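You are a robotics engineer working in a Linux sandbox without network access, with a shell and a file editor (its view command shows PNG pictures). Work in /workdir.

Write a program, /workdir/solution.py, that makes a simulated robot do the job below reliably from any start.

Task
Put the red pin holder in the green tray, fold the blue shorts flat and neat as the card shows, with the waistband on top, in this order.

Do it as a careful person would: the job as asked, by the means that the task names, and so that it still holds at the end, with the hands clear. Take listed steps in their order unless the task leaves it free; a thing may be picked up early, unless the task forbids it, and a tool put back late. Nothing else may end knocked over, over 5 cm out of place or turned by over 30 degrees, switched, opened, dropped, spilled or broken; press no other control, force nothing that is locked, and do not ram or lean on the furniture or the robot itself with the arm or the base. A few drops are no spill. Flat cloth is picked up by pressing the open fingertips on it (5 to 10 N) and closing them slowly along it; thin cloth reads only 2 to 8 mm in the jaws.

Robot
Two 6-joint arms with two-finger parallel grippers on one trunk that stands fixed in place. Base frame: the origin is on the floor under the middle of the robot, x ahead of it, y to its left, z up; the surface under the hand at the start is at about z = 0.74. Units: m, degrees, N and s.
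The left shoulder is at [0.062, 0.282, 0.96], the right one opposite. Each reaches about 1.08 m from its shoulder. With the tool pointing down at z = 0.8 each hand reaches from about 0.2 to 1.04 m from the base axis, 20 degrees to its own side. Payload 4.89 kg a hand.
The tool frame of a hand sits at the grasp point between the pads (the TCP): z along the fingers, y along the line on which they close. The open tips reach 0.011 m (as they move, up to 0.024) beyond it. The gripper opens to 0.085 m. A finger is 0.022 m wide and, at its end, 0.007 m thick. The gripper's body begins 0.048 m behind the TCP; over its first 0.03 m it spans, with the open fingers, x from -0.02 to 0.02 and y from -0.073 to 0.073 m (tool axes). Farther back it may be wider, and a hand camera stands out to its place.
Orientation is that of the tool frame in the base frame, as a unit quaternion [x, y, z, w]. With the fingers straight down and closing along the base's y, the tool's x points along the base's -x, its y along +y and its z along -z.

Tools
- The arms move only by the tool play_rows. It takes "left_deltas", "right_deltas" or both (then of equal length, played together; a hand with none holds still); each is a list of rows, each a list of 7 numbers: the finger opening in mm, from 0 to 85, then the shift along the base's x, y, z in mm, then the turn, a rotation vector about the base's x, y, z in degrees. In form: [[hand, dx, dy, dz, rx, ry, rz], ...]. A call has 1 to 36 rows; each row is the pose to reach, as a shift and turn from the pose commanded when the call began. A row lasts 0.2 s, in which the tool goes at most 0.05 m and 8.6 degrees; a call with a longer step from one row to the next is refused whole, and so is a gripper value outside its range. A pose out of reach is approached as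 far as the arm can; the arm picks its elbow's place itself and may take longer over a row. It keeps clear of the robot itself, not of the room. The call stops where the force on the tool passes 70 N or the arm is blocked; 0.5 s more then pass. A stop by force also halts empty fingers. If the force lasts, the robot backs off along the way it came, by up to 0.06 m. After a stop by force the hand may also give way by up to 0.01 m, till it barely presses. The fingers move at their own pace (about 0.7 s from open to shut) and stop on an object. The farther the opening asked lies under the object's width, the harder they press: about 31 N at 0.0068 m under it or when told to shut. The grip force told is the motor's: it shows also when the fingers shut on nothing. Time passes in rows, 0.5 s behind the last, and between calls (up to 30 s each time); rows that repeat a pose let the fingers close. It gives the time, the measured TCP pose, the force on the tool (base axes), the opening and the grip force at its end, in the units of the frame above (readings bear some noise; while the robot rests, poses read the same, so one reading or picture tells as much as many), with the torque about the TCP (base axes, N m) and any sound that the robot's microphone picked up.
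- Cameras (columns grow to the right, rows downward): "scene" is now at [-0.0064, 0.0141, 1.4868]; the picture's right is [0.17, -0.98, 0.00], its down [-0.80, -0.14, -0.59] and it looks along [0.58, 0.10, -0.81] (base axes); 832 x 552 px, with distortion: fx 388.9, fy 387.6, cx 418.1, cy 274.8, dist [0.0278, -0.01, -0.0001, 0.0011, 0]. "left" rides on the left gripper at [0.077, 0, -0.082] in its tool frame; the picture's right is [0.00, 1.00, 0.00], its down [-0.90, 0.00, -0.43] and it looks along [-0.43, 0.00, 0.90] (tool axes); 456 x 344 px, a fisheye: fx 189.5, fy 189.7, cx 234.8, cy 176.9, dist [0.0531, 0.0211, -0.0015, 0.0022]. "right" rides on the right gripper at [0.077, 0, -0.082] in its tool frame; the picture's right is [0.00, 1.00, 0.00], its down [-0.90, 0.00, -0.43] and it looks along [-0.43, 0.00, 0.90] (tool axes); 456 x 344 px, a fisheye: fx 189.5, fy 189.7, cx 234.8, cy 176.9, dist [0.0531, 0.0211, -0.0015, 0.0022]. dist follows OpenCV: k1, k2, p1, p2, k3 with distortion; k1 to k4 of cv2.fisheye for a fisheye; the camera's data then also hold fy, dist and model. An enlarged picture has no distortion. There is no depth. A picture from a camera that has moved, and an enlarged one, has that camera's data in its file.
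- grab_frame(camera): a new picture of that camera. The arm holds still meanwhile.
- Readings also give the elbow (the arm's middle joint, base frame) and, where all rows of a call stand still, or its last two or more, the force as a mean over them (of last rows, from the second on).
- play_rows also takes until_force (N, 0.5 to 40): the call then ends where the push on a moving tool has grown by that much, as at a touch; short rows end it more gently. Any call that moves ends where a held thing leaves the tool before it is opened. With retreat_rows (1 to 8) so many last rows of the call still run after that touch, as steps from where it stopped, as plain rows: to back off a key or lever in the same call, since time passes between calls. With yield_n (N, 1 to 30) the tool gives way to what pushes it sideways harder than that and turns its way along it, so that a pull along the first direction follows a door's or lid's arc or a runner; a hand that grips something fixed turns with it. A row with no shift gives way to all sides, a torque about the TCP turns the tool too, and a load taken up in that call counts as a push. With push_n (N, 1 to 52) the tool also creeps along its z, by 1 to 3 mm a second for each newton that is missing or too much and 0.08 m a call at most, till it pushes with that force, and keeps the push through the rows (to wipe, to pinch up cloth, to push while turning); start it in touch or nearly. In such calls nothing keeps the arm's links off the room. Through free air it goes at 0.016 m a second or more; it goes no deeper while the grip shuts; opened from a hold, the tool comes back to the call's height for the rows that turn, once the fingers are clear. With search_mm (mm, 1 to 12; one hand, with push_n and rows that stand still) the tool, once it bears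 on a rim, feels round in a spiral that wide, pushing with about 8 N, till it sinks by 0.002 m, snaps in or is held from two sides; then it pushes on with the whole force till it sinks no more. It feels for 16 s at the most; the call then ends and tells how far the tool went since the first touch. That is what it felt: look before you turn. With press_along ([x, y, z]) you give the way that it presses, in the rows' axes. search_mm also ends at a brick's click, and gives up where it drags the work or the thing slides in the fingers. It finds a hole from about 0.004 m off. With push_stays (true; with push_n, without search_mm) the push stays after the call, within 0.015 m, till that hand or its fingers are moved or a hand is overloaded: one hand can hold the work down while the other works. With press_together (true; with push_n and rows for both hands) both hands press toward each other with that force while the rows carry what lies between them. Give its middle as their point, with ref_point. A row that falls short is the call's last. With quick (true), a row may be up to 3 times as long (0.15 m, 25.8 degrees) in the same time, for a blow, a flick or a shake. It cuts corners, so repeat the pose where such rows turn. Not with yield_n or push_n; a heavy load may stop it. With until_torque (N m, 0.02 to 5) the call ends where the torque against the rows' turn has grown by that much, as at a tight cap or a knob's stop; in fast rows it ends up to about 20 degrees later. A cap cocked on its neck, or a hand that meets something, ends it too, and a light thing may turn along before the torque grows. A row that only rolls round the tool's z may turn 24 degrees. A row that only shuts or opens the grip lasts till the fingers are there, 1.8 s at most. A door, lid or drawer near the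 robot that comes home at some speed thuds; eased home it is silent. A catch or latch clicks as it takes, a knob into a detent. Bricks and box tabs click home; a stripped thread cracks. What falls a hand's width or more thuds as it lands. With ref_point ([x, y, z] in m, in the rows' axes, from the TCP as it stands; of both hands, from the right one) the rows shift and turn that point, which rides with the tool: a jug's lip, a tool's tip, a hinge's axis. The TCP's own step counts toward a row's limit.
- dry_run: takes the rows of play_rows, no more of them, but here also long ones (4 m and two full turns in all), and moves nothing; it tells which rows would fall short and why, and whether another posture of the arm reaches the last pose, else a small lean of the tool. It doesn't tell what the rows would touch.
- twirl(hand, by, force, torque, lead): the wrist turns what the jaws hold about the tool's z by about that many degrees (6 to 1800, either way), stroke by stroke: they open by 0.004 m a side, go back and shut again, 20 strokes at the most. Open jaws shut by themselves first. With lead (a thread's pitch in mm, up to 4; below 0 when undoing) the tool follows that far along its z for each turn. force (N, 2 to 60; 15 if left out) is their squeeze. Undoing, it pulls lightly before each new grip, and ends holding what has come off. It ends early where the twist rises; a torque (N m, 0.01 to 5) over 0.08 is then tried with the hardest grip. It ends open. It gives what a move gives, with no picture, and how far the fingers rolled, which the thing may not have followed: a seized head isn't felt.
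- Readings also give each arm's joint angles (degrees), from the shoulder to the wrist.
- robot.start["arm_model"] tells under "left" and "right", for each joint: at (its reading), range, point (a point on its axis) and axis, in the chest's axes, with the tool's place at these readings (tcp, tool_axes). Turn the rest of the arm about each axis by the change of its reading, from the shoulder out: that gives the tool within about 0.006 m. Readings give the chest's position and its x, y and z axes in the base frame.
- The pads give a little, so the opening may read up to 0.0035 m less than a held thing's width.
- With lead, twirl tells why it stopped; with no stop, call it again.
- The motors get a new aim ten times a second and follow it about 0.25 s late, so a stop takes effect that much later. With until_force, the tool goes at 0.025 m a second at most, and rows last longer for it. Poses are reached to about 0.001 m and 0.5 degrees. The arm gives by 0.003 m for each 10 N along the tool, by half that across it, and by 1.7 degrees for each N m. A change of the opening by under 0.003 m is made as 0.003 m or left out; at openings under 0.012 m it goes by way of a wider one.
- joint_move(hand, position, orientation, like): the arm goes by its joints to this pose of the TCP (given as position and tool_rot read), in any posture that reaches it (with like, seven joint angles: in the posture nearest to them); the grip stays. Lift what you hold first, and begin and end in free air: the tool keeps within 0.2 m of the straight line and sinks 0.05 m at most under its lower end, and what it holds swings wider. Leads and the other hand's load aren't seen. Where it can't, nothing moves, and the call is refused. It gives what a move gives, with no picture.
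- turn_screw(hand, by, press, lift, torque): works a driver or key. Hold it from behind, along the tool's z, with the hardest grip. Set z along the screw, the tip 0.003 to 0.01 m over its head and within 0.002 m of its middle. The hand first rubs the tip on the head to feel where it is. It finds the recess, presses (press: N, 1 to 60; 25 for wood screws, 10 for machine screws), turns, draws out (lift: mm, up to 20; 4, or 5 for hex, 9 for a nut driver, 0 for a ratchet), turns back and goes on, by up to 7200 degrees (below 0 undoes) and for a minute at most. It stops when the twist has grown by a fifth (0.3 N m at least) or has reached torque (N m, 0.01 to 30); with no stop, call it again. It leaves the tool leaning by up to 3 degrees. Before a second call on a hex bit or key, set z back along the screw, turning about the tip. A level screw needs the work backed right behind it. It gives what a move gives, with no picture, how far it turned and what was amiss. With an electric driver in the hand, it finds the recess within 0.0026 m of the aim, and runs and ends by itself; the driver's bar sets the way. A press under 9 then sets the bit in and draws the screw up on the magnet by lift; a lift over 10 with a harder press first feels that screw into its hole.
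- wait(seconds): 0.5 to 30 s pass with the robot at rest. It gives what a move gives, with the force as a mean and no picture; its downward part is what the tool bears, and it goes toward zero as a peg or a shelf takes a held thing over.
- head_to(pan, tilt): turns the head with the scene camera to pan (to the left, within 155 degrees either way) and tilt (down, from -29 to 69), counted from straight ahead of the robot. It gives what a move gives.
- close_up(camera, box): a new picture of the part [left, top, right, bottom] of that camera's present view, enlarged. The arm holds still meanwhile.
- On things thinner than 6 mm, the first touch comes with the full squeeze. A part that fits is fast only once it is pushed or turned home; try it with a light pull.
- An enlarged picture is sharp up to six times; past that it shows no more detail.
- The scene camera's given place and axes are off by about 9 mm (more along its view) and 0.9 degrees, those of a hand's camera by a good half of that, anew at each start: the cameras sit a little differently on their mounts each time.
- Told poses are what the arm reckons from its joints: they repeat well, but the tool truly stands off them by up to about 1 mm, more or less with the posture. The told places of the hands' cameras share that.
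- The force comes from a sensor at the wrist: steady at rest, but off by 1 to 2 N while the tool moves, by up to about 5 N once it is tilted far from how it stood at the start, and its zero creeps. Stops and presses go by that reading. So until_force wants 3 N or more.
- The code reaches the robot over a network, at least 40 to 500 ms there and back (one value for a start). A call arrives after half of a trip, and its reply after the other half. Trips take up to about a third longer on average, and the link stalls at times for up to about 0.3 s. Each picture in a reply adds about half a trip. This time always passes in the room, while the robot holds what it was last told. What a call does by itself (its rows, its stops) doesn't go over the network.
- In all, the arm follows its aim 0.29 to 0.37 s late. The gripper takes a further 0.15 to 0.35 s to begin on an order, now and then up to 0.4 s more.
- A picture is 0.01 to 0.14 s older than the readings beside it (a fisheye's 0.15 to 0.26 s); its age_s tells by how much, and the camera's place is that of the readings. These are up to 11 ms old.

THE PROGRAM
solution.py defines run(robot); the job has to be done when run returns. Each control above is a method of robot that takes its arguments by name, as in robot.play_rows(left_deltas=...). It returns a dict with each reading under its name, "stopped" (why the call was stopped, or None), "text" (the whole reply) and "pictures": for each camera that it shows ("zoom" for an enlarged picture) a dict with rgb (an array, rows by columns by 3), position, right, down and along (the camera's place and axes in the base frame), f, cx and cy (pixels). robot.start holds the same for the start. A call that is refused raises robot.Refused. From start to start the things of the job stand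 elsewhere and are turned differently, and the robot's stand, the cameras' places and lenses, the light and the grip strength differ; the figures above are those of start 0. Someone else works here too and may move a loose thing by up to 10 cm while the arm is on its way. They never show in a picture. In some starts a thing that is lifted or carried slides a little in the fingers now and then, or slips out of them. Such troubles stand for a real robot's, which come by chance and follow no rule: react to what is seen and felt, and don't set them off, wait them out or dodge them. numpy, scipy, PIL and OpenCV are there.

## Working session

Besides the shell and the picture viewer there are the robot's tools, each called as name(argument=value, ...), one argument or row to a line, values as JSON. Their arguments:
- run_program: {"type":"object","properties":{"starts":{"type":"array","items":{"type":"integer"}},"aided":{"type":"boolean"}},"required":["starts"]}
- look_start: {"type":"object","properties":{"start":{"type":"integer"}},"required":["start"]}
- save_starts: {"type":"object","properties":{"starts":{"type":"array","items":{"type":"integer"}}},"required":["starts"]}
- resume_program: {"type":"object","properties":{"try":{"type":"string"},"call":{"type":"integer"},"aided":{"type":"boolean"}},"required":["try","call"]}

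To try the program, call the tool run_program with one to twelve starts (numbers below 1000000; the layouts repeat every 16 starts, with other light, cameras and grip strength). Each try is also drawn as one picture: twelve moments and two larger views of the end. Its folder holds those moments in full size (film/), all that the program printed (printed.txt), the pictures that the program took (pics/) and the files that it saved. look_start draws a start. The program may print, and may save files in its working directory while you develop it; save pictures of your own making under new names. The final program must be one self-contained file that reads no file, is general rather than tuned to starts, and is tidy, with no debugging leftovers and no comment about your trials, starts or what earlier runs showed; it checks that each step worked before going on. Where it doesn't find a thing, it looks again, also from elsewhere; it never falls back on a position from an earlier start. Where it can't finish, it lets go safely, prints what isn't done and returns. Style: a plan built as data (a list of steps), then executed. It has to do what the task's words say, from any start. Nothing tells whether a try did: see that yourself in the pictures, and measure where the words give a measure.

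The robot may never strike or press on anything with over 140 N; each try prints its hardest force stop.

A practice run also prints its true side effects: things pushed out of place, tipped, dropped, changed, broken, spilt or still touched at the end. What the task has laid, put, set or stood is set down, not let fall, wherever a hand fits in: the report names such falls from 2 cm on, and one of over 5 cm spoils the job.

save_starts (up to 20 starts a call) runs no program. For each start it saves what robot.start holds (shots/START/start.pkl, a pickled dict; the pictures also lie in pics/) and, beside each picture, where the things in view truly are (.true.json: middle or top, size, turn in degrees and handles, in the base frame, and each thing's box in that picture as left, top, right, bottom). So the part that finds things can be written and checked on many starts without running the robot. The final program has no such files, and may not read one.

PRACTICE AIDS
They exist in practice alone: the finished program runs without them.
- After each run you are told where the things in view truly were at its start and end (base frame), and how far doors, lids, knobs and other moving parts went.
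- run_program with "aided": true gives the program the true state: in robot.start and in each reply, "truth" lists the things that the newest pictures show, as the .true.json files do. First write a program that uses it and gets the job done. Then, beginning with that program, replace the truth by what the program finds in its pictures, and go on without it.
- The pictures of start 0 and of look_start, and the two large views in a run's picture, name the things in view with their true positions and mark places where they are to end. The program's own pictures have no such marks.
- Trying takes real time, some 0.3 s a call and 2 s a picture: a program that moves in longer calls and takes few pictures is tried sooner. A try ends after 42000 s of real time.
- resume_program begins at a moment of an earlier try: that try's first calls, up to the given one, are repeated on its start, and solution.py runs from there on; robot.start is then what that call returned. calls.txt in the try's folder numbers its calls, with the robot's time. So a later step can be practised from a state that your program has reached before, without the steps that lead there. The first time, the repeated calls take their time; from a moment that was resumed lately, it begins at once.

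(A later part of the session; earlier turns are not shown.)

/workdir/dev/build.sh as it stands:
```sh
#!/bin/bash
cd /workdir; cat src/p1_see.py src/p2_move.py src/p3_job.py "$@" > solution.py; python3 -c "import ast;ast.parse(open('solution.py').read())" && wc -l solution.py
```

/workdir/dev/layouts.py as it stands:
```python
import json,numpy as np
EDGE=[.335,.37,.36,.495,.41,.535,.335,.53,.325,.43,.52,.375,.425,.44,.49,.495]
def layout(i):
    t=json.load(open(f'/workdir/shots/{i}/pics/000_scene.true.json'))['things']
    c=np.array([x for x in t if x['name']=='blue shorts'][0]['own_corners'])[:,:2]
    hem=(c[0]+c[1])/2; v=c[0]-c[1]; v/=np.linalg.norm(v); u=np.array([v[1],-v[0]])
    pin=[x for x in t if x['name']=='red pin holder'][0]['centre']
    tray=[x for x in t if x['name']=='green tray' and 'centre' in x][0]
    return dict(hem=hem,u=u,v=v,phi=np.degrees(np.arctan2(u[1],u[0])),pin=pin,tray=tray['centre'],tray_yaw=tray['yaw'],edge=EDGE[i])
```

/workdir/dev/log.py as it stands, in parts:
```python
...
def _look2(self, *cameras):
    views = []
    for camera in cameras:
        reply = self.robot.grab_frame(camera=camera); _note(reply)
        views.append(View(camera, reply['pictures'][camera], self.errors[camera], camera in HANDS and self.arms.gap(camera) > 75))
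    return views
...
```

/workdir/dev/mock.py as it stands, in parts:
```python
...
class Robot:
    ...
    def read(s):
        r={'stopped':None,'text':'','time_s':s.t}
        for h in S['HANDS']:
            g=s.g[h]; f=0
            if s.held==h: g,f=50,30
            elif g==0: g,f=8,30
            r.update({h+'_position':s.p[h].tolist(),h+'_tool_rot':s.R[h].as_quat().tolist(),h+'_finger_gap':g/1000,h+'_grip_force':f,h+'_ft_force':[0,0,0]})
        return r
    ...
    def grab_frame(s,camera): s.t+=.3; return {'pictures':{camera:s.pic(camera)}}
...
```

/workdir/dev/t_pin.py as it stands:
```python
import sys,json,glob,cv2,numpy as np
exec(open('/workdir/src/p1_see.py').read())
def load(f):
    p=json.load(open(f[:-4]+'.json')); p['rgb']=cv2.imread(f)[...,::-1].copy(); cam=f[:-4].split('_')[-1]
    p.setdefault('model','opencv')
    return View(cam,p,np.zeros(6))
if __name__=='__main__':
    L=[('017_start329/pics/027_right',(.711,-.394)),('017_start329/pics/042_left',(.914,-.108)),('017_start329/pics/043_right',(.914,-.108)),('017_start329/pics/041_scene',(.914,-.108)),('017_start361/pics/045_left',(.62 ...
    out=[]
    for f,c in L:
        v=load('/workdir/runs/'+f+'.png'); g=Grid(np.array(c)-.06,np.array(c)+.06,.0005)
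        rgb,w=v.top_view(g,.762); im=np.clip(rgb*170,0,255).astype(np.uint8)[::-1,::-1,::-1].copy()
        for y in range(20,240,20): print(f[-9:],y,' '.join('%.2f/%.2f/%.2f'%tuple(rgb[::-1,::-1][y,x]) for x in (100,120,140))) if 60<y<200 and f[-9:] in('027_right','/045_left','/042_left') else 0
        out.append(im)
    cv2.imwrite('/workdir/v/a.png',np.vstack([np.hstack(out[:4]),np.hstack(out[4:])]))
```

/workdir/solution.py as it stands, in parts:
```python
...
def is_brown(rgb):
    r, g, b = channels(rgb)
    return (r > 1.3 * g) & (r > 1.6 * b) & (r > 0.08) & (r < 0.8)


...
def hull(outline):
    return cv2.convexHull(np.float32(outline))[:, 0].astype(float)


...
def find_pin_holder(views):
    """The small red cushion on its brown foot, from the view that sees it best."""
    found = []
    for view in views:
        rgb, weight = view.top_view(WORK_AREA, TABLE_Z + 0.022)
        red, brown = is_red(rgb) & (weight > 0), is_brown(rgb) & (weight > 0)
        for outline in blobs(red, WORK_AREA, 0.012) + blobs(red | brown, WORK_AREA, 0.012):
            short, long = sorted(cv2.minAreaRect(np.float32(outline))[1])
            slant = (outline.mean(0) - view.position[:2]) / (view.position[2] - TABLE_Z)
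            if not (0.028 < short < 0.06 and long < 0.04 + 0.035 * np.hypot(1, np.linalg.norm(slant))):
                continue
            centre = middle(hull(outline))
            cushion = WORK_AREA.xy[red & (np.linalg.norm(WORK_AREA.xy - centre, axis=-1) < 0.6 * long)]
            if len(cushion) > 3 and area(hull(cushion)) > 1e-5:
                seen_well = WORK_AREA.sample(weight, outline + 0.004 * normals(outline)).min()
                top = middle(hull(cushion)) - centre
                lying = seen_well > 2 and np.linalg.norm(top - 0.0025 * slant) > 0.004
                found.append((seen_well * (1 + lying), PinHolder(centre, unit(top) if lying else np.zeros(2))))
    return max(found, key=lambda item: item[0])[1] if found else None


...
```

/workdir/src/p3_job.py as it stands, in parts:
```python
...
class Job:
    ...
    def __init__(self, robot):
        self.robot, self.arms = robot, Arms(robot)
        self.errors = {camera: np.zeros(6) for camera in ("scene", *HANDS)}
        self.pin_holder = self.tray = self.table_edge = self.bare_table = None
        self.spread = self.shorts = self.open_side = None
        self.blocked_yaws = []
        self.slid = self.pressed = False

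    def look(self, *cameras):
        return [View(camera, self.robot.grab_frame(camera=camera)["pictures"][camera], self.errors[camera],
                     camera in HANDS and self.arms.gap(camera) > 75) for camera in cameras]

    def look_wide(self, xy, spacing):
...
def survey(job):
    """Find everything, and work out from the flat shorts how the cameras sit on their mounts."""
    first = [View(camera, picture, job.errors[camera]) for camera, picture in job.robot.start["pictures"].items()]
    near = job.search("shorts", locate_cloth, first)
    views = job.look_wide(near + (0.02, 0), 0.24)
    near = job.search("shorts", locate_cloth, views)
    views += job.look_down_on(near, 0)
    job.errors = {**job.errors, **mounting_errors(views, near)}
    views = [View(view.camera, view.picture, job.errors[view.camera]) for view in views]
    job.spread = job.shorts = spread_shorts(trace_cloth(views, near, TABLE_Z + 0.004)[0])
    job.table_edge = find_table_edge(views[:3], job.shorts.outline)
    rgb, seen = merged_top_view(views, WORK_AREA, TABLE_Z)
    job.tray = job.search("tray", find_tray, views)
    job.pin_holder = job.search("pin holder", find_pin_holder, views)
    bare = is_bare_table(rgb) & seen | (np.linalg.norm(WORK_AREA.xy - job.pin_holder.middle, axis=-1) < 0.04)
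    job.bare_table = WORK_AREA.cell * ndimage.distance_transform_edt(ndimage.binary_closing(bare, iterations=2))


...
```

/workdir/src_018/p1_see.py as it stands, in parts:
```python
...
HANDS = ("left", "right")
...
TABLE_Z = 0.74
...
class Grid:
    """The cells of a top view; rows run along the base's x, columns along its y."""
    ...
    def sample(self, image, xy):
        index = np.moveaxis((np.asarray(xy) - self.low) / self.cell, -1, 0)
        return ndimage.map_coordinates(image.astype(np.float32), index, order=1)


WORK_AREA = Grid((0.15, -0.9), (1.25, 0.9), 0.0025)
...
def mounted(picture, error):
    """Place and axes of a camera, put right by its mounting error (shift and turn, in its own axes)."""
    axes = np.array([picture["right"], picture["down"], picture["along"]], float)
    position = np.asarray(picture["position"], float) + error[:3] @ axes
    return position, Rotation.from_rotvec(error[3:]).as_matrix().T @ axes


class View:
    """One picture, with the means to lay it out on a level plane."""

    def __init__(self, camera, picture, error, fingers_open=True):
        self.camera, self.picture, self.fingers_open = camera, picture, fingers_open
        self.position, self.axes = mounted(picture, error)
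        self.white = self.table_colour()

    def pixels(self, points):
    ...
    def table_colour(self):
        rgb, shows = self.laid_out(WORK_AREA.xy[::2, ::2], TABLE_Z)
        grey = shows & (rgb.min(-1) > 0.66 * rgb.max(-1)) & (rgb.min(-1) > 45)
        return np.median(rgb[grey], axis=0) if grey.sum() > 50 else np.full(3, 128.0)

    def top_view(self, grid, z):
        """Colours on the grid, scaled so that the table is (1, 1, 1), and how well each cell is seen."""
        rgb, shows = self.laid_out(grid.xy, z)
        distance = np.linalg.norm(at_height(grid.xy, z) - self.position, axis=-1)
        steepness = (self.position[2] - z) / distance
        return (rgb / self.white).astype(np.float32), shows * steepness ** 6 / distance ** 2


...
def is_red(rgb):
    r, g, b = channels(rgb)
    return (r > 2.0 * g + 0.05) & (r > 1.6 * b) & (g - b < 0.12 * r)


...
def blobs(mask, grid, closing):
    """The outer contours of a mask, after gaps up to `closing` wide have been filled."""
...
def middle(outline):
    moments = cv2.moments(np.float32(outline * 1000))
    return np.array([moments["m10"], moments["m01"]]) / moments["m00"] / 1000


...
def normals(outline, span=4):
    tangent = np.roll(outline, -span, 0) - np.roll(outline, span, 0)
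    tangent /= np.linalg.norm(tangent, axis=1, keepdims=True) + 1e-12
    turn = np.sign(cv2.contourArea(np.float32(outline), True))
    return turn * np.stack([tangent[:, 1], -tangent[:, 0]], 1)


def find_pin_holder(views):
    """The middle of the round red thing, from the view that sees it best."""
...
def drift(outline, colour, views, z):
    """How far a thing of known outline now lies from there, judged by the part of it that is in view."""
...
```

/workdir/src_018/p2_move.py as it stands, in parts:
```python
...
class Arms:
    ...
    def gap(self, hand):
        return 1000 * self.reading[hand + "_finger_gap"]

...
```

```bash
cd /workdir; python3 - <<'EOF'
import re
p=open('src/p1_see.py').read()
p=p.replace('''    def __init__(self, camera, picture, error, fingers_open=True):
        self.camera, self.picture, self.fingers_open = camera, picture, fingers_open
        self.position, self.axes = mounted(picture, error)
        self.white = self.table_colour()
''','''    def __init__(self, camera, picture, error, fingers_open=True, white=None):
        self.camera, self.picture, self.fingers_open = camera, picture, fingers_open
        self.position, self.axes = mounted(picture, error)
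        self.white = self.table_colour() if white is None else white
''')
open('src/p1_see.py','w').write(p)
p=open('src/p3_job.py').read()
p=p.replace('''        self.errors = {camera: np.zeros(6) for camera in ("scene", *HANDS)}
''','''        self.errors, self.whites = {camera: np.zeros(6) for camera in ("scene", *HANDS)}, {}
''')
p=p.replace('''    def look(self, *cameras):
        return [View(camera, self.robot.grab_frame(camera=camera)["pictures"][camera], self.errors[camera],
                     camera in HANDS and self.arms.gap(camera) > 75) for camera in cameras]
''','''    def view(self, camera, picture):
        """A hand at work sees too little of the table to tell its colour, so it goes by the colour seen before."""
        if camera in HANDS and self.arms.gap(camera) < 75:
            return View(camera, picture, self.errors[camera], False, self.whites.get(camera))
        return View(camera, picture, self.errors[camera])

    def look(self, *cameras):
        return [self.view(camera, self.robot.grab_frame(camera=camera)["pictures"][camera]) for camera in cameras]
''')
p=p.replace('''    first = [View(camera, picture, job.errors[camera]) for camera, picture in job.robot.start["pictures"].items()]
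''','''    first = [job.view(camera, picture) for camera, picture in job.robot.start["pictures"].items()]
''')
p=p.replace('''    views = [View(view.camera, view.picture, job.errors[view.camera]) for view in views]
''','''    views = [job.view(view.camera, view.picture) for view in views]
    job.whites = {view.camera: view.white for view in views}
''')
open('src/p3_job.py','w').write(p)
p=open('dev/log.py').read()
p=p.replace("views.append(View(camera, reply['pictures'][camera], self.errors[camera], camera in HANDS and self.arms.gap(camera) > 75))","views.append(self.view(camera, reply['pictures'][camera]))")
open('dev/log.py','w').write(p)
EOF
cat > dev/t_drift5.py <<'EOF'
import sys; sys.path.insert(0,'/workdir/dev')
exec(open('/workdir/dev/t_pin.py').read().split("if __name__")[0])
out=[]; rng=np.random.default_rng(0)
for d in sorted(glob.glob('/workdir/runs/01[34568]_*')):
    if not glob.glob(d+'/steps.jsonl'): continue
    g={s['step'][:4]:s for s in map(json.loads,open(d+'/steps.jsonl'))}
    if 'pres' not in g: continue
    T={int(l.split()[0]):float(l.split()[1]) for l in open(d+'/calls.txt') if l[0].isdigit()}
    fs=[f for f in sorted(glob.glob(d+'/pics/*.png')) if 'scene' not in f and 'zoom' not in f]
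    n=lambda f:int(f.split('/')[-1][:3])
    pairs=[(a,b) for a,b in zip(fs,fs[1:]) if 'left' in a and 'right' in b and n(b)-n(a) in(1,2) and n(a)>0]
    W={v.camera:v.white for v in map(load,pairs[1])}
    for k in ('put ','brin','lay '):
        a,b=next(p for p in pairs if T[n(p[0])]>g[k]['time']+.5)
        if json.load(open(a[:-4]+'.json'))['position'][2]>1.0: continue
        vs=[]
        for f in (a,b):
            v=load(f); vs.append(View(v.camera,v.picture,np.array(g[k]['errors'][v.camera]),False,W[v.camera]))
        o=np.array(g[k]['outline']); e=np.linalg.norm(drift(o,is_blue,vs,.748))
        t=rng.uniform(0,6.28); sh=rng.uniform(.04,.1)*np.array([np.cos(t),np.sin(t)])
        out.append((k,e,np.linalg.norm(drift(o+sh,is_blue,vs,.748)),a[-32:]))
for k in ('put ','brin','lay '):
    X=[o for o in out if o[0]==k]; print(k,len(X),np.percentile([o[1] for o in X],[50,90,100]).round(3),'shifted min',np.sort([o[2] for o in X])[:4].round(3),max(X,key=lambda o:o[1])[3])
EOF
python3 dev/t_drift5.py
```

```text
Traceback (most recent call last):
  File "/workdir/dev/t_drift5.py", line 14, in <module>
    a,b=next(p for p in pairs if T[n(p[0])]>g[k]['time']+.5)
        ~~~~^^^^^^^^^^^^^^^^^^^^^^^^^^^^^^^^^^^^^^^^^^^^^^^^
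  File "/workdir/dev/t_drift5.py", line 14, in <genexpr>
    a,b=next(p for p in pairs if T[n(p[0])]>g[k]['time']+.5)
                                            ~^^^
KeyError: 'put '
```

```bash
cd /workdir; sed -i "s/if 'pres' not in g: continue/if 'pres' not in g or 'put ' not in g: continue/" dev/t_drift5.py; python3 dev/t_drift5.py
```

```text
put  38 [0.004 0.006 0.006] shifted min [0.04  0.04  0.041 0.042] s/014_start147/pics/040_left.png
brin 16 [0.069 0.1   0.131] shifted min [0.02  0.027 0.033 0.036] s/015_start170/pics/043_left.png
lay  31 [0.167 0.17  0.17 ] shifted min [0.109 0.116 0.119 0.12 ] s/014_start147/pics/052_left.png
```

```bash
cd /workdir; python3 - <<'EOF'
import json,glob
d='runs/014_start147'
print([(s['step'][:4],s['time']) for s in map(json.loads,open(d+'/steps.jsonl'))])
T={int(l.split()[0]):(float(l.split()[1]),l.split()[3]) for l in open(d+'/calls.txt') if l[0].isdigit()}
print([(k,v) for k,v in T.items() if v[1]!='play_rows'])
for f in sorted(glob.glob(d+'/pics/*.json')):
    if 'true' not in f: print(f[-14:], json.load(open(f))['position'][2],end='; ')
EOF
```

```text
[('look', 6.3), ('put ', 48.5), ('brin', 61.4), ('lay ', 87.4), ('fold', 108.4), ('pres', 174.4)]
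[(3, (2.9, 'grab_frame')), (4, (3.0, 'grab_frame')), (5, (3.1, 'grab_frame')), (7, (6.3, 'grab_frame')), (8, (6.4, 'grab_frame')), (10, (11.9, 'grab_frame')), (11, (12.0, 'grab_frame')), (18, (28.3, 'grab_frame')), (19, (28.4, 'grab_frame')), (21, (34.3, 'grab_frame')), (22, (34.4, 'grab_frame')), (27, (43.2, 'grab_frame')), (28, (43.3, 'grab_frame')), (31, (48.6, 'grab_frame')), (32, (48.7, 'grab_frame')), (34, (52.9, 'grab_frame')), (35, (53.0, 'grab_frame')), (40, (61.4, 'grab_frame')), (41, (61.5, 'grab_frame')), (43, (67.2, 'grab_frame')), (44, (67.3, 'grab_frame')), (50, (87.4, 'grab_frame')), (51, (87.5, 'grab_frame')), (53, (88.9, 'grab_frame')), (54, (89.0, 'grab_frame')), (61, (108.5, 'grab_frame')), (62, (108.5, 'grab_frame')), (63, (108.7, 'close_up')), (70, (143.5, 'grab_frame')), (71, (143.6, 'grab_frame')), (72, (143.7, 'close_up')), (75, (154.5, 'close_up')), (79, (166.5, 'close_up')), (82, (174.4, 'close_up')), (85, (180.0, 'close_up'))]
/000_left.json 1.1356; 000_right.json 1.1317; 000_scene.json 1.4978; 003_scene.json 1.4978; /004_left.json 1.1421; 005_right.json 1.1425; /007_left.json 1.0115; 008_right.json 1.0113; 011_right.json 0.9352; 012_scene.json 1.4978; 021_right.json 0.9361; 022_scene.json 1.4978; /025_left.json 0.9355; 026_scene.json 1.4978; /032_left.json 0.882; 033_scene.json 1.4978; /037_left.json 0.9364; 038_scene.json 1.4978; /040_left.json 0.9016; 041_right.json 0.9027; /048_left.json 1.0122; 049_right.json 1.0133; /052_left.json 0.8891; 053_right.json 0.8876; /062_left.json 1.0115; 063_right.json 1.012; /065_left.json 0.885; 066_right.json 0.8849; /076_left.json 1.0118; 077_right.json 1.0123; /078_zoom.json 1.4978; /089_left.json 1.0123; 090_right.json 1.0119; /091_zoom.json 1.4978; /095_zoom.json 1.4978; /100_zoom.json 1.4978; /103_zoom.json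 1.4978; /107_zoom.json 1.4978; 
```

```bash
cd /workdir; cat > dev/t_drift5.py <<'EOF'
import sys; sys.path.insert(0,'/workdir/dev')
exec(open('/workdir/dev/t_pin.py').read().split("if __name__")[0])
out=[]; rng=np.random.default_rng(0)
for d in sorted(glob.glob('/workdir/runs/01[4568]_*')):
    if not glob.glob(d+'/steps.jsonl'): continue
    g={s['step'][:4]:s for s in map(json.loads,open(d+'/steps.jsonl'))}
    if 'pres' not in g or 'put ' not in g: continue
    ks=[]; prev=cur=None
    for l in open(d+'/log.txt'):
        if l.startswith('=='): prev,cur=cur,l[3:7]
        if 'drift' in l and cur!='put ': ks.append(prev)
    fs=[f for f in sorted(glob.glob(d+'/pics/*.png')) if 'scene' not in f and 'zoom' not in f]
    n=lambda f:int(f.split('/')[-1][:3]); z=lambda f:json.load(open(f[:-4]+'.json'))['position'][2]
    pairs=[(a,b) for a,b in zip(fs,fs[1:]) if 'left' in a and 'right' in b and n(b)-n(a) in(1,2) and n(a)>0]
    W={v.camera:v.white for v in map(load,pairs[1])}
    low=[p for p in pairs if max(map(z,p))<1.0]
    if len(low)!=len(ks) or len(set(ks))!=len(ks): print('skip',d,len(low),ks); continue
    for k,(a,b) in zip(ks,low):
        vs=[]
        for f in (a,b):
            v=load(f); vs.append(View(v.camera,v.picture,np.array(g[k]['errors'][v.camera]),False,W[v.camera]))
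        o=np.array(g[k]['outline']); e=np.linalg.norm(drift(o,is_blue,vs,.748))
        t=rng.uniform(0,6.28); sh=rng.uniform(.04,.1)*np.array([np.cos(t),np.sin(t)])
        out.append((k,e,np.linalg.norm(drift(o+sh,is_blue,vs,.748)),a[-32:]))
for k in ('put ','brin','lay '):
    X=[o for o in out if o[0]==k]; print(k,len(X),np.percentile([o[1] for o in X],[50,90,100]).round(3),'shifted min',np.sort([o[2] for o in X])[:4].round(3),max(X,key=lambda o:o[1])[3])
EOF
python3 dev/t_drift5.py
```

```text
skip /workdir/runs/014_start154 4 ['put ', 'put ', 'brin', 'lay ']
skip /workdir/runs/015_start181 4 ['put ', 'put ', 'brin', 'lay ']
skip /workdir/runs/015_start191 4 ['put ', 'brin', 'brin', 'lay ']
put  35 [0.004 0.006 0.006] shifted min [0.04  0.042 0.043 0.043] s/014_start147/pics/040_left.png
brin 43 [0.006 0.008 0.009] shifted min [0.036 0.042 0.045 0.046] s/016_start167/pics/053_left.png
lay  43 [0.004 0.008 0.009] shifted min [0.038 0.039 0.041 0.042] s/015_start166/pics/058_left.png
```

```bash
cd /workdir; dev/build.sh dev/log.py dev/v8.py; ls runs | grep ^019; python3 dev/mock.py 0 2>&1 | tail -5
```

```text
1222 solution.py
019_start480
019_start489
019_start496
019_start498
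019_start512
019_start523
019_start528
019_start541
019_start544
019_start553
019_start560
019_start567
layout 0
   fold (1, 'left', (0, 0), (0, 0)) at [0.364 0.08 ]
Done: the folded shorts are 0.230 m wide and 0.192 m long.
   sim 127 s, 34 calls, cpu 3.6 worst (0.039, ['move', 'travel', 'hover_over_pin_holder'], [0.6, -0.27, 0.85], [0.42, -0.64, 1.05]) x 0.4 0.595 edge 0.335 waist0 0.73
```

run_program(
  starts=[480,560,567,577,594,611,628,645,662,586,605,623],
  aided=true,
)

```text
start 480: the program ran to its end; ended at 59 s after 38 calls; force stops 0; side effects: none; picture: runs/020_start480/film.png
truly, at the start (base frame, m): red pin holder middle [0.605, -0.266, 0.758], turned -45.0 degrees; green tray top [0.486, 0.463, 0.744], turned -79.0 degrees; blue shorts middle [0.547, 0.08, 0.743], its own corners (two of the hem, then the upper outer ends) [[0.366, 0.32, 0.748], [0.365, -0.16, 0.748], [0.729, -0.068, 0.748], [0.729, 0.224, 0.752]], the middle of its top edge [0.73, 0.08, 0.742], 100% lying open; green tray middle [0.486, 0.463, 0.752], turned -79.0 degrees; folding card middle [0.881, 0.085, 0.873], turned -89.0 degrees
truly, at the end (base frame, m): red pin holder middle [0.471, 0.448, 0.762], turned 1.0 degrees; green tray top [0.486, 0.463, 0.744], turned -79.0 degrees; blue shorts middle [0.547, 0.08, 0.743], its own corners (two of the hem, then the upper outer ends) [[0.366, 0.32, 0.748], [0.365, -0.16, 0.748], [0.729, -0.068, 0.748], [0.729, 0.224, 0.752]], the middle of its top edge [0.73, 0.08, 0.742], 100% lying open; green tray middle [0.486, 0.463, 0.752], turned -79.0 degrees
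Done: the folded shorts are 0.477 m wide and 0.370 m long.
real 166 s

start 560: the program ran to its end; ended at 66 s after 40 calls; force stops 0; side effects: none; picture: runs/020_start560/film.png
truly, at the start (base frame, m): red pin holder middle [0.605, -0.266, 0.758], turned -45.0 degrees; green tray top [0.486, 0.463, 0.744], turned -79.0 degrees; blue shorts middle [0.547, 0.08, 0.743], its own corners (two of the hem, then the upper outer ends) [[0.366, 0.32, 0.748], [0.365, -0.16, 0.748], [0.729, -0.068, 0.748], [0.729, 0.224, 0.752]], the middle of its top edge [0.73, 0.08, 0.742], 100% lying open; green tray middle [0.486, 0.463, 0.752], turned -79.0 degrees; folding card middle [0.881, 0.085, 0.873], turned -89.0 degrees
truly, at the end (base frame, m): red pin holder middle [0.486, 0.441, 0.762], turned -62.0 degrees; green tray top [0.487, 0.463, 0.744], turned -79.0 degrees; blue shorts middle [0.547, 0.08, 0.743], its own corners (two of the hem, then the upper outer ends) [[0.366, 0.32, 0.748], [0.365, -0.16, 0.748], [0.729, -0.068, 0.748], [0.729, 0.224, 0.752]], the middle of its top edge [0.73, 0.08, 0.742], 100% lying open; green tray middle [0.487, 0.463, 0.752], turned -79.0 degrees
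put the pin holder in the tray: forced drop
Done: the folded shorts are 0.477 m wide and 0.370 m long.
real 178 s

start 567: the program ran to its end; ended at 90 s after 52 calls; force stops 0; side effects: none; picture: runs/020_start567/film.png
truly, at the start (base frame, m): red pin holder middle [0.914, -0.33, 0.758], turned 86.0 degrees; green tray top [0.772, 0.423, 0.744], turned -61.0 degrees; blue shorts middle [0.736, -0.026, 0.743], its own corners (two of the hem, then the upper outer ends) [[0.564, 0.221, 0.748], [0.546, -0.259, 0.748], [0.913, -0.18, 0.748], [0.923, 0.112, 0.752]], the middle of its top edge [0.919, -0.033, 0.742], 100% lying open; green tray middle [0.772, 0.423, 0.752], turned -61.0 degrees
truly, at the end (base frame, m): red pin holder middle [0.792, 0.392, 0.762], turned 78.0 degrees; green tray top [0.776, 0.424, 0.744], turned -61.0 degrees; blue shorts middle [0.736, -0.026, 0.743], its own corners (two of the hem, then the upper outer ends) [[0.564, 0.221, 0.748], [0.546, -0.259, 0.748], [0.913, -0.18, 0.748], [0.923, 0.112, 0.752]], the middle of its top edge [0.919, -0.033, 0.742], 100% lying open
put the pin holder in the tray: forced drop
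Done: the folded shorts are 0.477 m wide and 0.369 m long.
real 251 s

start 577: the program ran to its end; ended at 66 s after 38 calls; force stops 0; side effects: none; picture: runs/020_start577/film.png
truly, at the start (base frame, m): red pin holder middle [0.81, -0.385, 0.758], turned 114.0 degrees; green tray top [0.689, 0.296, 0.744], turned -57.0 degrees; blue shorts middle [0.584, -0.073, 0.743], its own corners (two of the hem, then the upper outer ends) [[0.414, 0.175, 0.748], [0.392, -0.304, 0.748], [0.759, -0.229, 0.748], [0.773, 0.063, 0.752]], the middle of its top edge [0.767, -0.082, 0.742], 100% lying open; green tray middle [0.689, 0.296, 0.752], turned -57.0 degrees
truly, at the end (base frame, m): red pin holder middle [0.699, 0.292, 0.769], turned 90.0 degrees; green tray top [0.689, 0.296, 0.744], turned -57.0 degrees; blue shorts middle [0.584, -0.073, 0.743], its own corners (two of the hem, then the upper outer ends) [[0.414, 0.175, 0.748], [0.392, -0.304, 0.748], [0.759, -0.229, 0.748], [0.773, 0.063, 0.752]], the middle of its top edge [0.767, -0.082, 0.742], 100% lying open
Done: the folded shorts are 0.477 m wide and 0.371 m long.
real 178 s

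start 594: the program ran to its end; ended at 87 s after 49 calls; force stops 0; side effects: none; picture: runs/020_start594/film.png
truly, at the start (base frame, m): red pin holder middle [0.71, -0.298, 0.758], turned 135.0 degrees; green tray top [0.666, 0.484, 0.744], turned -55.0 degrees; blue shorts middle [0.678, 0.059, 0.743], its own corners (two of the hem, then the upper outer ends) [[0.492, 0.295, 0.748], [0.502, -0.185, 0.748], [0.864, -0.085, 0.748], [0.857, 0.207, 0.752]], the middle of its top edge [0.861, 0.063, 0.742], 100% lying open; green tray middle [0.666, 0.484, 0.752], turned -55.0 degrees
truly, at the end (base frame, m): red pin holder middle [0.706, 0.478, 0.762], turned 81.0 degrees; green tray top [0.666, 0.484, 0.744], turned -55.0 degrees; blue shorts middle [0.678, 0.059, 0.743], its own corners (two of the hem, then the upper outer ends) [[0.492, 0.295, 0.748], [0.502, -0.185, 0.748], [0.864, -0.085, 0.748], [0.857, 0.207, 0.752]], the middle of its top edge [0.861, 0.063, 0.742], 100% lying open; green tray middle [0.666, 0.484, 0.752], turned -55.0 degrees
put the pin holder in the tray: the fingers met something on the way down to the pin holder
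Done: the folded shorts are 0.476 m wide and 0.370 m long.
real 234 s

start 611: the program ran to its end; ended at 64 s after 38 calls; force stops 0; side effects: none; picture: runs/020_start611/film.png
truly, at the start (base frame, m): red pin holder middle [0.834, -0.552, 0.758], turned -67.0 degrees; green tray top [0.759, 0.307, 0.744], turned -115.0 degrees; blue shorts middle [0.737, -0.089, 0.743], its own corners (two of the hem, then the upper outer ends) [[0.569, 0.16, 0.748], [0.543, -0.318, 0.748], [0.91, -0.245, 0.753], [0.924, 0.045, 0.758]], the middle of its top edge [0.918, -0.099, 0.749], 100% lying open; green tray middle [0.759, 0.307, 0.752], turned -115.0 degrees
truly, at the end (base frame, m): red pin holder middle [0.763, 0.278, 0.762], turned -46.0 degrees; green tray top [0.759, 0.307, 0.744], turned -115.0 degrees; blue shorts middle [0.737, -0.089, 0.743], its own corners (two of the hem, then the upper outer ends) [[0.569, 0.161, 0.747], [0.543, -0.319, 0.747], [0.91, -0.246, 0.752], [0.924, 0.045, 0.758]], the middle of its top edge [0.918, -0.099, 0.749], 100% lying open
Done: the folded shorts are 0.475 m wide and 0.370 m long.
real 208 s

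start 628: the program ran to its end; ended at 68 s after 37 calls; force stops 0; side effects: none; picture: runs/020_start628/film.png
truly, at the start (base frame, m): red pin holder middle [0.735, -0.261, 0.758], turned -48.0 degrees; green tray top [0.76, 0.371, 0.744], turned -115.0 degrees; blue shorts middle [0.701, 0.002, 0.743], its own corners (two of the hem, then the upper outer ends) [[0.578, 0.276, 0.748], [0.471, -0.192, 0.748], [0.846, -0.182, 0.748], [0.911, 0.103, 0.751]], the middle of its top edge [0.88, -0.038, 0.742], 100% lying open; green tray middle [0.76, 0.371, 0.752], turned -115.0 degrees
truly, at the end (base frame, m): red pin holder middle [0.777, 0.351, 0.762], turned -69.0 degrees; green tray top [0.76, 0.371, 0.744], turned -115.0 degrees; blue shorts middle [0.701, 0.002, 0.743], its own corners (two of the hem, then the upper outer ends) [[0.578, 0.276, 0.748], [0.471, -0.192, 0.748], [0.846, -0.182, 0.748], [0.911, 0.103, 0.751]], the middle of its top edge [0.88, -0.038, 0.742], 100% lying open
Done: the folded shorts are 0.477 m wide and 0.371 m long.
real 185 s

start 645: the program ran to its end; ended at 86 s after 60 calls; force stops 0; side effects: none; picture: runs/020_start645/film.png
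truly, at the start (base frame, m): red pin holder middle [0.879, -0.487, 0.758], turned -41.0 degrees; green tray top [0.83, 0.261, 0.744], turned -107.0 degrees; blue shorts middle [0.77, -0.152, 0.743], its own corners (two of the hem, then the upper outer ends) [[0.572, 0.074, 0.748], [0.607, -0.405, 0.748], [0.963, -0.286, 0.748], [0.941, 0.005, 0.752]], the middle of its top edge [0.953, -0.139, 0.742], 100% lying open
truly, at the end (base frame, m): red pin holder middle [0.804, 0.262, 0.762], turned -41.0 degrees; green tray top [0.83, 0.261, 0.744], turned -107.0 degrees; blue shorts middle [0.77, -0.152, 0.743], its own corners (two of the hem, then the upper outer ends) [[0.572, 0.074, 0.748], [0.607, -0.405, 0.748], [0.963, -0.286, 0.748], [0.941, 0.005, 0.751]], the middle of its top edge [0.953, -0.139, 0.742], 100% lying open
put the pin holder in the tray: forced drop
Done: the folded shorts are 0.478 m wide and 0.371 m long.
real 235 s

start 662: the program ran to its end; ended at 77 s after 53 calls; force stops 0; side effects: none; picture: runs/020_start662/film.png
truly, at the start (base frame, m): red pin holder middle [0.709, -0.415, 0.758], turned 62.0 degrees; green tray top [0.629, 0.328, 0.744], turned -98.0 degrees; blue shorts middle [0.548, -0.04, 0.743], its own corners (two of the hem, then the upper outer ends) [[0.342, 0.179, 0.748], [0.394, -0.298, 0.748], [0.746, -0.167, 0.748], [0.713, 0.123, 0.752]], the middle of its top edge [0.73, -0.02, 0.742], 100% lying open; green tray middle [0.629, 0.328, 0.752], turned -98.0 degrees; tissue paper pack middle [0.935, 0.36, 0.752], turned -92.0 degrees; folding card middle [0.917, -0.087, 0.873], turned -81.0 degrees; paper bag pack middle [0.935, -0.46, 0.755], turned -88.0 degrees
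truly, at the end (base frame, m): red pin holder middle [0.632, 0.301, 0.762], turned 21.0 degrees; green tray top [0.627, 0.328, 0.744], turned -98.0 degrees; blue shorts middle [0.548, -0.04, 0.743], its own corners (two of the hem, then the upper outer ends) [[0.342, 0.179, 0.748], [0.394, -0.298, 0.748], [0.746, -0.167, 0.748], [0.713, 0.123, 0.752]], the middle of its top edge [0.73, -0.02, 0.742], 100% lying open
put the pin holder in the tray: forced drop
Done: the folded shorts are 0.476 m wide and 0.371 m long.
real 214 s

start 586: the program ran to its end; ended at 82 s after 48 calls; force stops 0; side effects: none; picture: runs/020_start586/film.png
truly, at the start (base frame, m): red pin holder middle [0.933, -0.275, 0.758], turned -171.0 degrees; green tray top [0.823, 0.359, 0.744], turned -81.0 degrees; blue shorts middle [0.823, -0.012, 0.743], its own corners (two of the hem, then the upper outer ends) [[0.642, 0.228, 0.748], [0.642, -0.252, 0.748], [1.006, -0.16, 0.748], [1.005, 0.132, 0.752]], the middle of its top edge [1.006, -0.012, 0.742], 100% lying open; green tray middle [0.823, 0.359, 0.752], turned -81.0 degrees
truly, at the end (base frame, m): red pin holder middle [0.827, 0.359, 0.762], turned -168.0 degrees; green tray top [0.823, 0.359, 0.744], turned -81.0 degrees; blue shorts middle [0.823, -0.012, 0.743], its own corners (two of the hem, then the upper outer ends) [[0.642, 0.228, 0.748], [0.642, -0.252, 0.748], [1.006, -0.16, 0.748], [1.005, 0.132, 0.752]], the middle of its top edge [1.006, -0.012, 0.742], 100% lying open
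Done: the folded shorts are 0.475 m wide and 0.369 m long.
real 221 s

start 605: the program ran to its end; ended at 63 s after 37 calls; force stops 0; side effects: none; picture: runs/020_start605/film.png
truly, at the start (base frame, m): red pin holder middle [0.583, -0.306, 0.758], turned 96.0 degrees; green tray top [0.617, 0.427, 0.744], turned -70.0 degrees; blue shorts middle [0.703, 0.031, 0.743], its own corners (two of the hem, then the upper outer ends) [[0.505, 0.257, 0.748], [0.54, -0.222, 0.748], [0.896, -0.103, 0.748], [0.874, 0.188, 0.752]], the middle of its top edge [0.886, 0.044, 0.742], 100% lying open; green tray middle [0.617, 0.427, 0.752], turned -70.0 degrees
truly, at the end (base frame, m): red pin holder middle [0.633, 0.43, 0.762], turned 85.0 degrees; green tray top [0.617, 0.427, 0.744], turned -70.0 degrees; blue shorts middle [0.703, 0.031, 0.743], its own corners (two of the hem, then the upper outer ends) [[0.505, 0.257, 0.748], [0.54, -0.222, 0.748], [0.896, -0.103, 0.748], [0.874, 0.188, 0.752]], the middle of its top edge [0.886, 0.044, 0.742], 100% lying open; green tray middle [0.617, 0.427, 0.752], turned -70.0 degrees
Done: the folded shorts are 0.477 m wide and 0.372 m long.
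real 170 s

start 623: the program ran to its end; ended at 65 s after 39 calls; force stops 0; side effects: none; picture: runs/020_start623/film.png
truly, at the start (base frame, m): red pin holder middle [0.884, -0.362, 0.758], turned 19.0 degrees; green tray top [0.705, 0.488, 0.744], turned -76.0 degrees; blue shorts middle [0.71, 0.141, 0.743], its own corners (two of the hem, then the upper outer ends) [[0.519, 0.373, 0.748], [0.539, -0.106, 0.748], [0.899, 0.001, 0.748], [0.886, 0.293, 0.752]], the middle of its top edge [0.893, 0.149, 0.742], 100% lying open; green tray middle [0.705, 0.488, 0.752], turned -76.0 degrees
truly, at the end (base frame, m): red pin holder middle [0.708, 0.488, 0.762], turned 27.0 degrees; green tray top [0.705, 0.488, 0.744], turned -76.0 degrees; blue shorts middle [0.71, 0.141, 0.743], its own corners (two of the hem, then the upper outer ends) [[0.519, 0.373, 0.748], [0.539, -0.106, 0.748], [0.899, 0.001, 0.748], [0.886, 0.293, 0.752]], the middle of its top edge [0.893, 0.149, 0.742], 100% lying open; green tray middle [0.705, 0.488, 0.752], turned -76.0 degrees
put the pin holder in the tray: a move was stopped (stopped in row 12 (right hand): the held thing left the tool; the commanded pose is now the measured one)
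Done: the folded shorts are 0.478 m wide and 0.371 m long.
real 178 s
```

```bash
cd /workdir; grep -n "plan\|pin seen\|drift\|DROP" runs/020_start577/log.txt | cut -c1-330; ls runs/020_start577/pics/*.png | xargs -n1 basename | tr '\n' ' '; cat dev/pick.py
```

```text
17:    pin seen PinHolder(middle=array([ 0.78765815, -0.38603406]), top=array([ 0.99929911, -0.0374337 ])) true [0.79, -0.385, 0.765] tilt 90 yaw 90.0
18:    plan PinHolder(middle=array([ 0.78765815, -0.38603406]), top=array([ 0.99929911, -0.0374337 ])) (Hold(hand='right', yaw=np.float64(-2.145294440202747), lean=-30), Hold(hand='right', yaw=0, lean=np.float64(25.0)), True)
25:    drift [0.004 0.004]
29:    drift [-0.004  0.   ]
30:    pin seen PinHolder(middle=array([0.70295802, 0.29101634]), top=array([0., 0.])) true [0.699, 0.292, 0.769] tilt 90 yaw 90.0
000_left.png 000_right.png 000_scene.png 003_scene.png 004_left.png 005_right.png 007_left.png 008_right.png 012_right.png 013_scene.png 024_right.png 026_scene.png 028_right.png 029_scene.png 037_right.png 042_right.png 043_scene.png 047_zoom.png import sys,glob; from mont import mont
fs=[]
for a in sys.argv[2:]:
    r,s,n=a.split(':'); 
    for k in n.split(','): fs+=sorted(glob.glob('/workdir/runs/%03d_start%s/pics/%s*.png'%(int(r),s,k if not k.isdigit() else '%03d'%int(k))))
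c=int(sys.argv[1]); mont(fs,'/workdir/v/a.png',c,1440//c); print(len(fs))
```

```bash
cd /workdir; python3 dev/pick.py 3 20:577:28,37,42,43,47; sed -n 17,31p runs/020_start577/log.txt | cut -c1-250
```

```text
5
    pin seen PinHolder(middle=array([ 0.78765815, -0.38603406]), top=array([ 0.99929911, -0.0374337 ])) true [0.79, -0.385, 0.765] tilt 90 yaw 90.0
    plan PinHolder(middle=array([ 0.78765815, -0.38603406]), top=array([ 0.99929911, -0.0374337 ])) (Hold(hand='right', yaw=np.float64(-2.145294440202747), lean=-30), Hold(hand='right', yaw=0, lean=np.float64(25.0)), True)
move_pin_holder>hover_over_pin_holder>travel>move t=36.1 real 94 | l [0.4198, 0.6401, 1.0512] F[-0.2, -0.1, 0.1] g85.1/0 | r [0.7978, -0.3863, 0.8574] F[-0.5, 0.6, -1.7] g85.1/0 
move_pin_holder>lift_pin_holder>move t=38.5 real 101 | r [0.7941, -0.3867, 0.8167] F[-0.5, 0.3, -1.4] g74.1/0 
move_pin_holder>lift_pin_holder>feel_down t=41.5 real 107 | r [0.7941, -0.3866, 0.7662] F[-0.9, 0.6, -1.6] g74.1/0 
move_pin_holder>lift_pin_holder>move t=43.3 real 112 | r [0.7942, -0.3865, 0.7666] F[-0.5, 0.8, -1.3] g49.0/39 
move_pin_holder>lift_pin_holder>carry_pin_holder>carry_pin_holder>move t=44.7 real 117 | r [0.7943, -0.3865, 0.8068] F[-0.7, 0.0, -2.3] g49.8/24 
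move_pin_holder>carry_pin_holder>carry_pin_holder>move t=50.1 real 135 | r [0.6816, 0.2912, 0.8067] F[0.4, -0.1, 0.8] g49.0/41 
    drift [0.004 0.004]
move_pin_holder>feel_down t=52.8 real 146 | r [0.6828, 0.2914, 0.7847] F[0.8, -0.4, 2.4] g49.0/42 ["stopped in row 8 (right hand): the force on the tool changed by as much as was asked; the commanded pose now lies on the row's line, as far along as t
move_pin_holder>feel_down t=54.3 real 150 | r [0.6825, 0.2914, 0.7847] F[1.1, -0.5, 2.4] g49.0/41 ["stopped in row 3 (right hand): the force on the tool changed by as much as was asked; the commanded pose now lies on the row's line, as far along as t
move_pin_holder>move t=57.4 real 157 | r [0.6824, 0.2912, 0.8565] F[0.7, -0.4, 1.0] g85.1/0 
    drift [-0.004  0.   ]
    pin seen PinHolder(middle=array([0.70295802, 0.29101634]), top=array([0., 0.])) true [0.699, 0.292, 0.769] tilt 90 yaw 90.0
    state: hem [ 0.402 -0.065] -3.0 edge 0.395 pin PinHolder(middle=array([0.70295802, 0.29101634]), top=array([0., 0.])) true [0.699, 0.292, 0.769] tray [0.69109559 0.29149267] true [0.689, 0.296, 0.752]
```

View /workdir/v/a.png

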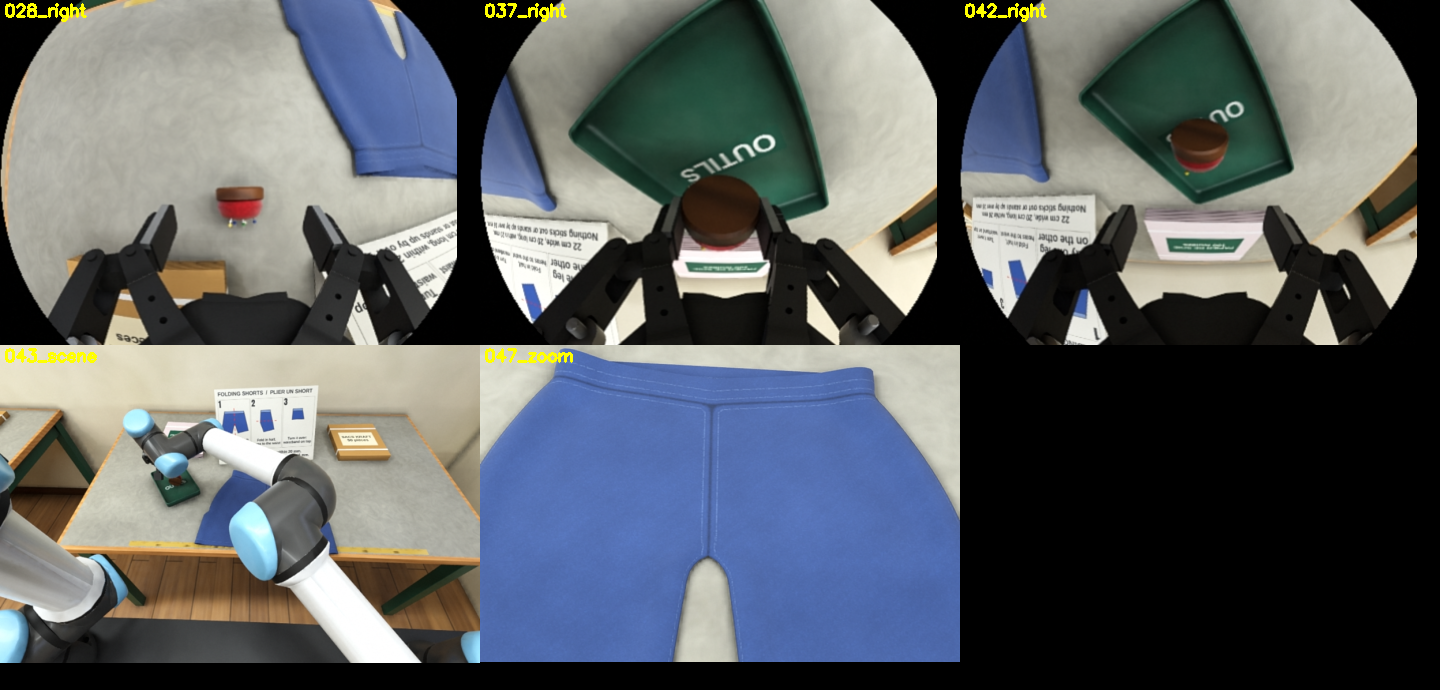

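```bash
cd /workdir; cat > dev/t_pin5.py <<'EOF'
import sys; sys.path.insert(0,'/workdir/dev')
exec(open('/workdir/dev/t_pin.py').read().split("if __name__")[0])
for f in ('042_right','043_scene'):
    view=load('/workdir/runs/020_start577/pics/%s.png'%f); print(f,view.position,view.white)
    rgb, weight = view.top_view(WORK_AREA, TABLE_Z + 0.022)
    red, brown = is_red(rgb) & (weight > 0), is_brown(rgb) & (weight > 0)
    for outline in blobs(red, WORK_AREA, 0.012) + blobs(red | brown, WORK_AREA, 0.012):
        if np.linalg.norm(outline.mean(0)-(.7,.29))>.06: continue
        short, long = sorted(cv2.minAreaRect(np.float32(outline))[1])
        slant = (outline.mean(0) - view.position[:2]) / (view.position[2] - TABLE_Z)
        centre = middle(hull(outline))
        cushion = WORK_AREA.xy[red & (np.linalg.norm(WORK_AREA.xy - centre, axis=-1) < 0.6 * long)]
        print('  size %.3f %.3f max %.3f'%(short,long,0.04 + 0.035 * np.hypot(1, np.linalg.norm(slant))),'slant',slant,'centre',centre,'n',len(cushion),'top',len(cushion)>3 and middle(hull(cushion)) - centre,'seen',WORK_AREA.sample(weight, outline + 0.004 * normals(outline)).min())
    if 'right' in f:
        g=Grid((.64,.23),(.76,.35),.0025); rgb,w=view.top_view(g,.762)
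        a=np.clip(rgb*200,0,255).astype(np.uint8); b=np.dstack([is_red(rgb)*255,is_brown(rgb)*160,(w>0)*80]).astype(np.uint8)
        cv2.imwrite('/workdir/v/a.png',cv2.resize(np.hstack([a,b])[...,::-1],None,fx=8,fy=8,interpolation=0))
        for i in range(10,40,2): print(rgb[i,25].round(2))
EOF
python3 dev/t_pin5.py
```

```text
042_right [0.5788 0.2911 0.8983] [177.30273 176.38037 162.31201]
  size 0.010 0.030 max 0.087 slant [0.89987366 0.02463677] centre [0.72179825 0.295     ] n 50 top [0. 0.] seen 2.074883
  size 0.045 0.060 max 0.084 slant [0.75354351 0.02513029] centre [0.69849591 0.29498749] n 50 top [2.33023384e-02 1.25056844e-05] seen 1.9293047
[0.18 0.24 0.2 ]
[0.25 0.15 0.08]
[0.24 0.14 0.09]
[0.22 0.13 0.08]
[0.27 0.15 0.09]
[0.31 0.18 0.1 ]
[0.34 0.19 0.1 ]
[0.34 0.19 0.09]
[0.58 0.4  0.33]
[0.41 0.24 0.15]
[0.34 0.2  0.13]
[0.52 0.16 0.14]
[0.64 0.14 0.16]
[0.67 0.38 0.39]
[0.29 0.44 0.38]
043_scene [-0.0024  0.0025  1.4903] [173.13135 172.84277 161.64844]
  size 0.044 0.046 max 0.090 slant [0.92489065 0.38457344] centre [0.69171845 0.29102589] n 0 top False seen 0.0912003
```

View /workdir/v/a.png

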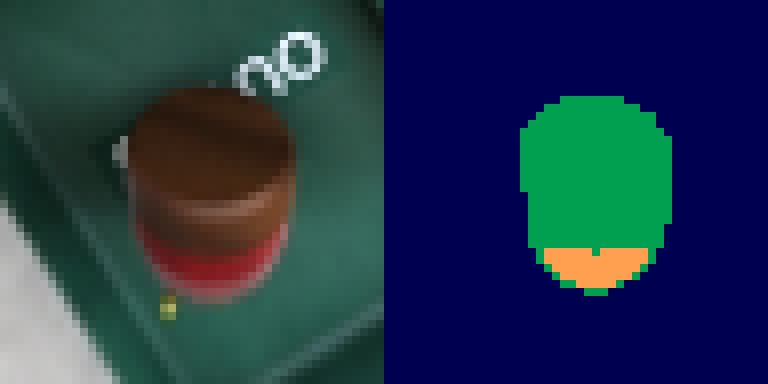

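```bash
cd /workdir; ls dev/t_pin*; cat dev/t_pin3.py | head -30; sed -i 's/lying = seen_well > 2 and np.linalg.norm(top - 0.0025 \* slant) > 0.004/lying = np.linalg.norm(top - 0.0025 * slant) * min(seen_well, 2) > 0.008/' src/p1_see.py; grep -n "lying =" src/p1_see.py
```

```text
dev/t_pin.py
dev/t_pin2.py
dev/t_pin3.py
dev/t_pin4.py
dev/t_pin5.py
import pickle,numpy as np
R=pickle.load(open('/workdir/v/pin.pkl','rb'))
A=[]
for f,(r,D) in R.items():
    tip='start329' in f or 'start361' in f
    if len(D)>1 and np.ptp([d[4] for d in D],axis=0).max()>.03: print('multi',f[-32:],[(d[4].round(2).tolist(),round(float(d[0]),2)) for d in D])
    for d in D:
        if tip and int(f.split('/')[-1][:3])>26: print(f[-30:],d[4].round(3),'w %.1f'%d[0],(d[1]*1000).round(1),(d[2]*1000).round(1),d[3],r[1])
        elif d[0]>2: A.append((np.linalg.norm(d[1]-d[2])*1000,f[-32:],d[0],d[3],d[1],d[2]))
A.sort(key=lambda a:-a[0]); print(len(A),np.percentile([a[0] for a in A],[50,90,99]))
for a in A[:8]: print(a)
m=np.array([a[4] for a in A]);p=np.array([a[5] for a in A]); print('k',.003*(m*p).sum()/(p*p).sum())
231:                lying = np.linalg.norm(top - 0.0025 * slant) * min(seen_well, 2) > 0.008
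```

```bash
cd /workdir; cat dev/t_pin4.py; cat > dev/t_pin6.py <<'EOF'
import sys,re; sys.path.insert(0,'/workdir/dev')
exec(open('/workdir/dev/t_pin.py').read().split("if __name__")[0])
from multiprocessing import Pool
def one(f):
    v=load(f); return f,find_pin_holder([v]),v.position
fs=[f for f in sorted(glob.glob('/workdir/runs/01[45678]_*/pics/*.png')+glob.glob('/workdir/shots/*/pics/*.png')) if 'zoom' not in f and 'start329' not in f and 'start361' not in f and ('scene' not in f or hash(f)%4==0)]
with Pool(8) as p: R=p.map(one,fs,20)
print(len(R),sum(r[1] is not None for r in R))
for f,h,pos in R:
    if h is not None and h.top.any(): print(f[-34:],h.middle.round(3),h.top.round(2),pos.round(2))
EOF
nproc; time python3 dev/t_pin6.py
```

```text
import pickle,numpy as np,json,re,glob
R=pickle.load(open('/workdir/v/pin.pkl','rb'))
import collections
by=collections.defaultdict(list)
for f,(r,D) in R.items():
    if r: by[f.split('/')[3]].append((f.split('/')[-1],r[0],max(d[0] for d in D),D[0][3]))
for run,L in by.items():
    P=np.array([l[1] for l in L])
    for n,p,w,k in L:
        if (np.linalg.norm(P-p,axis=1)<.04).sum()<2 or k<40: print('lonely',run,n,p.round(2),round(float(w),2),k)
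2
1475 589
real	0m41.391s
user	1m7.562s
sys	0m14.288s
```

```bash
cd /workdir; dev/build.sh dev/log.py
```

```text
1194 solution.py
```

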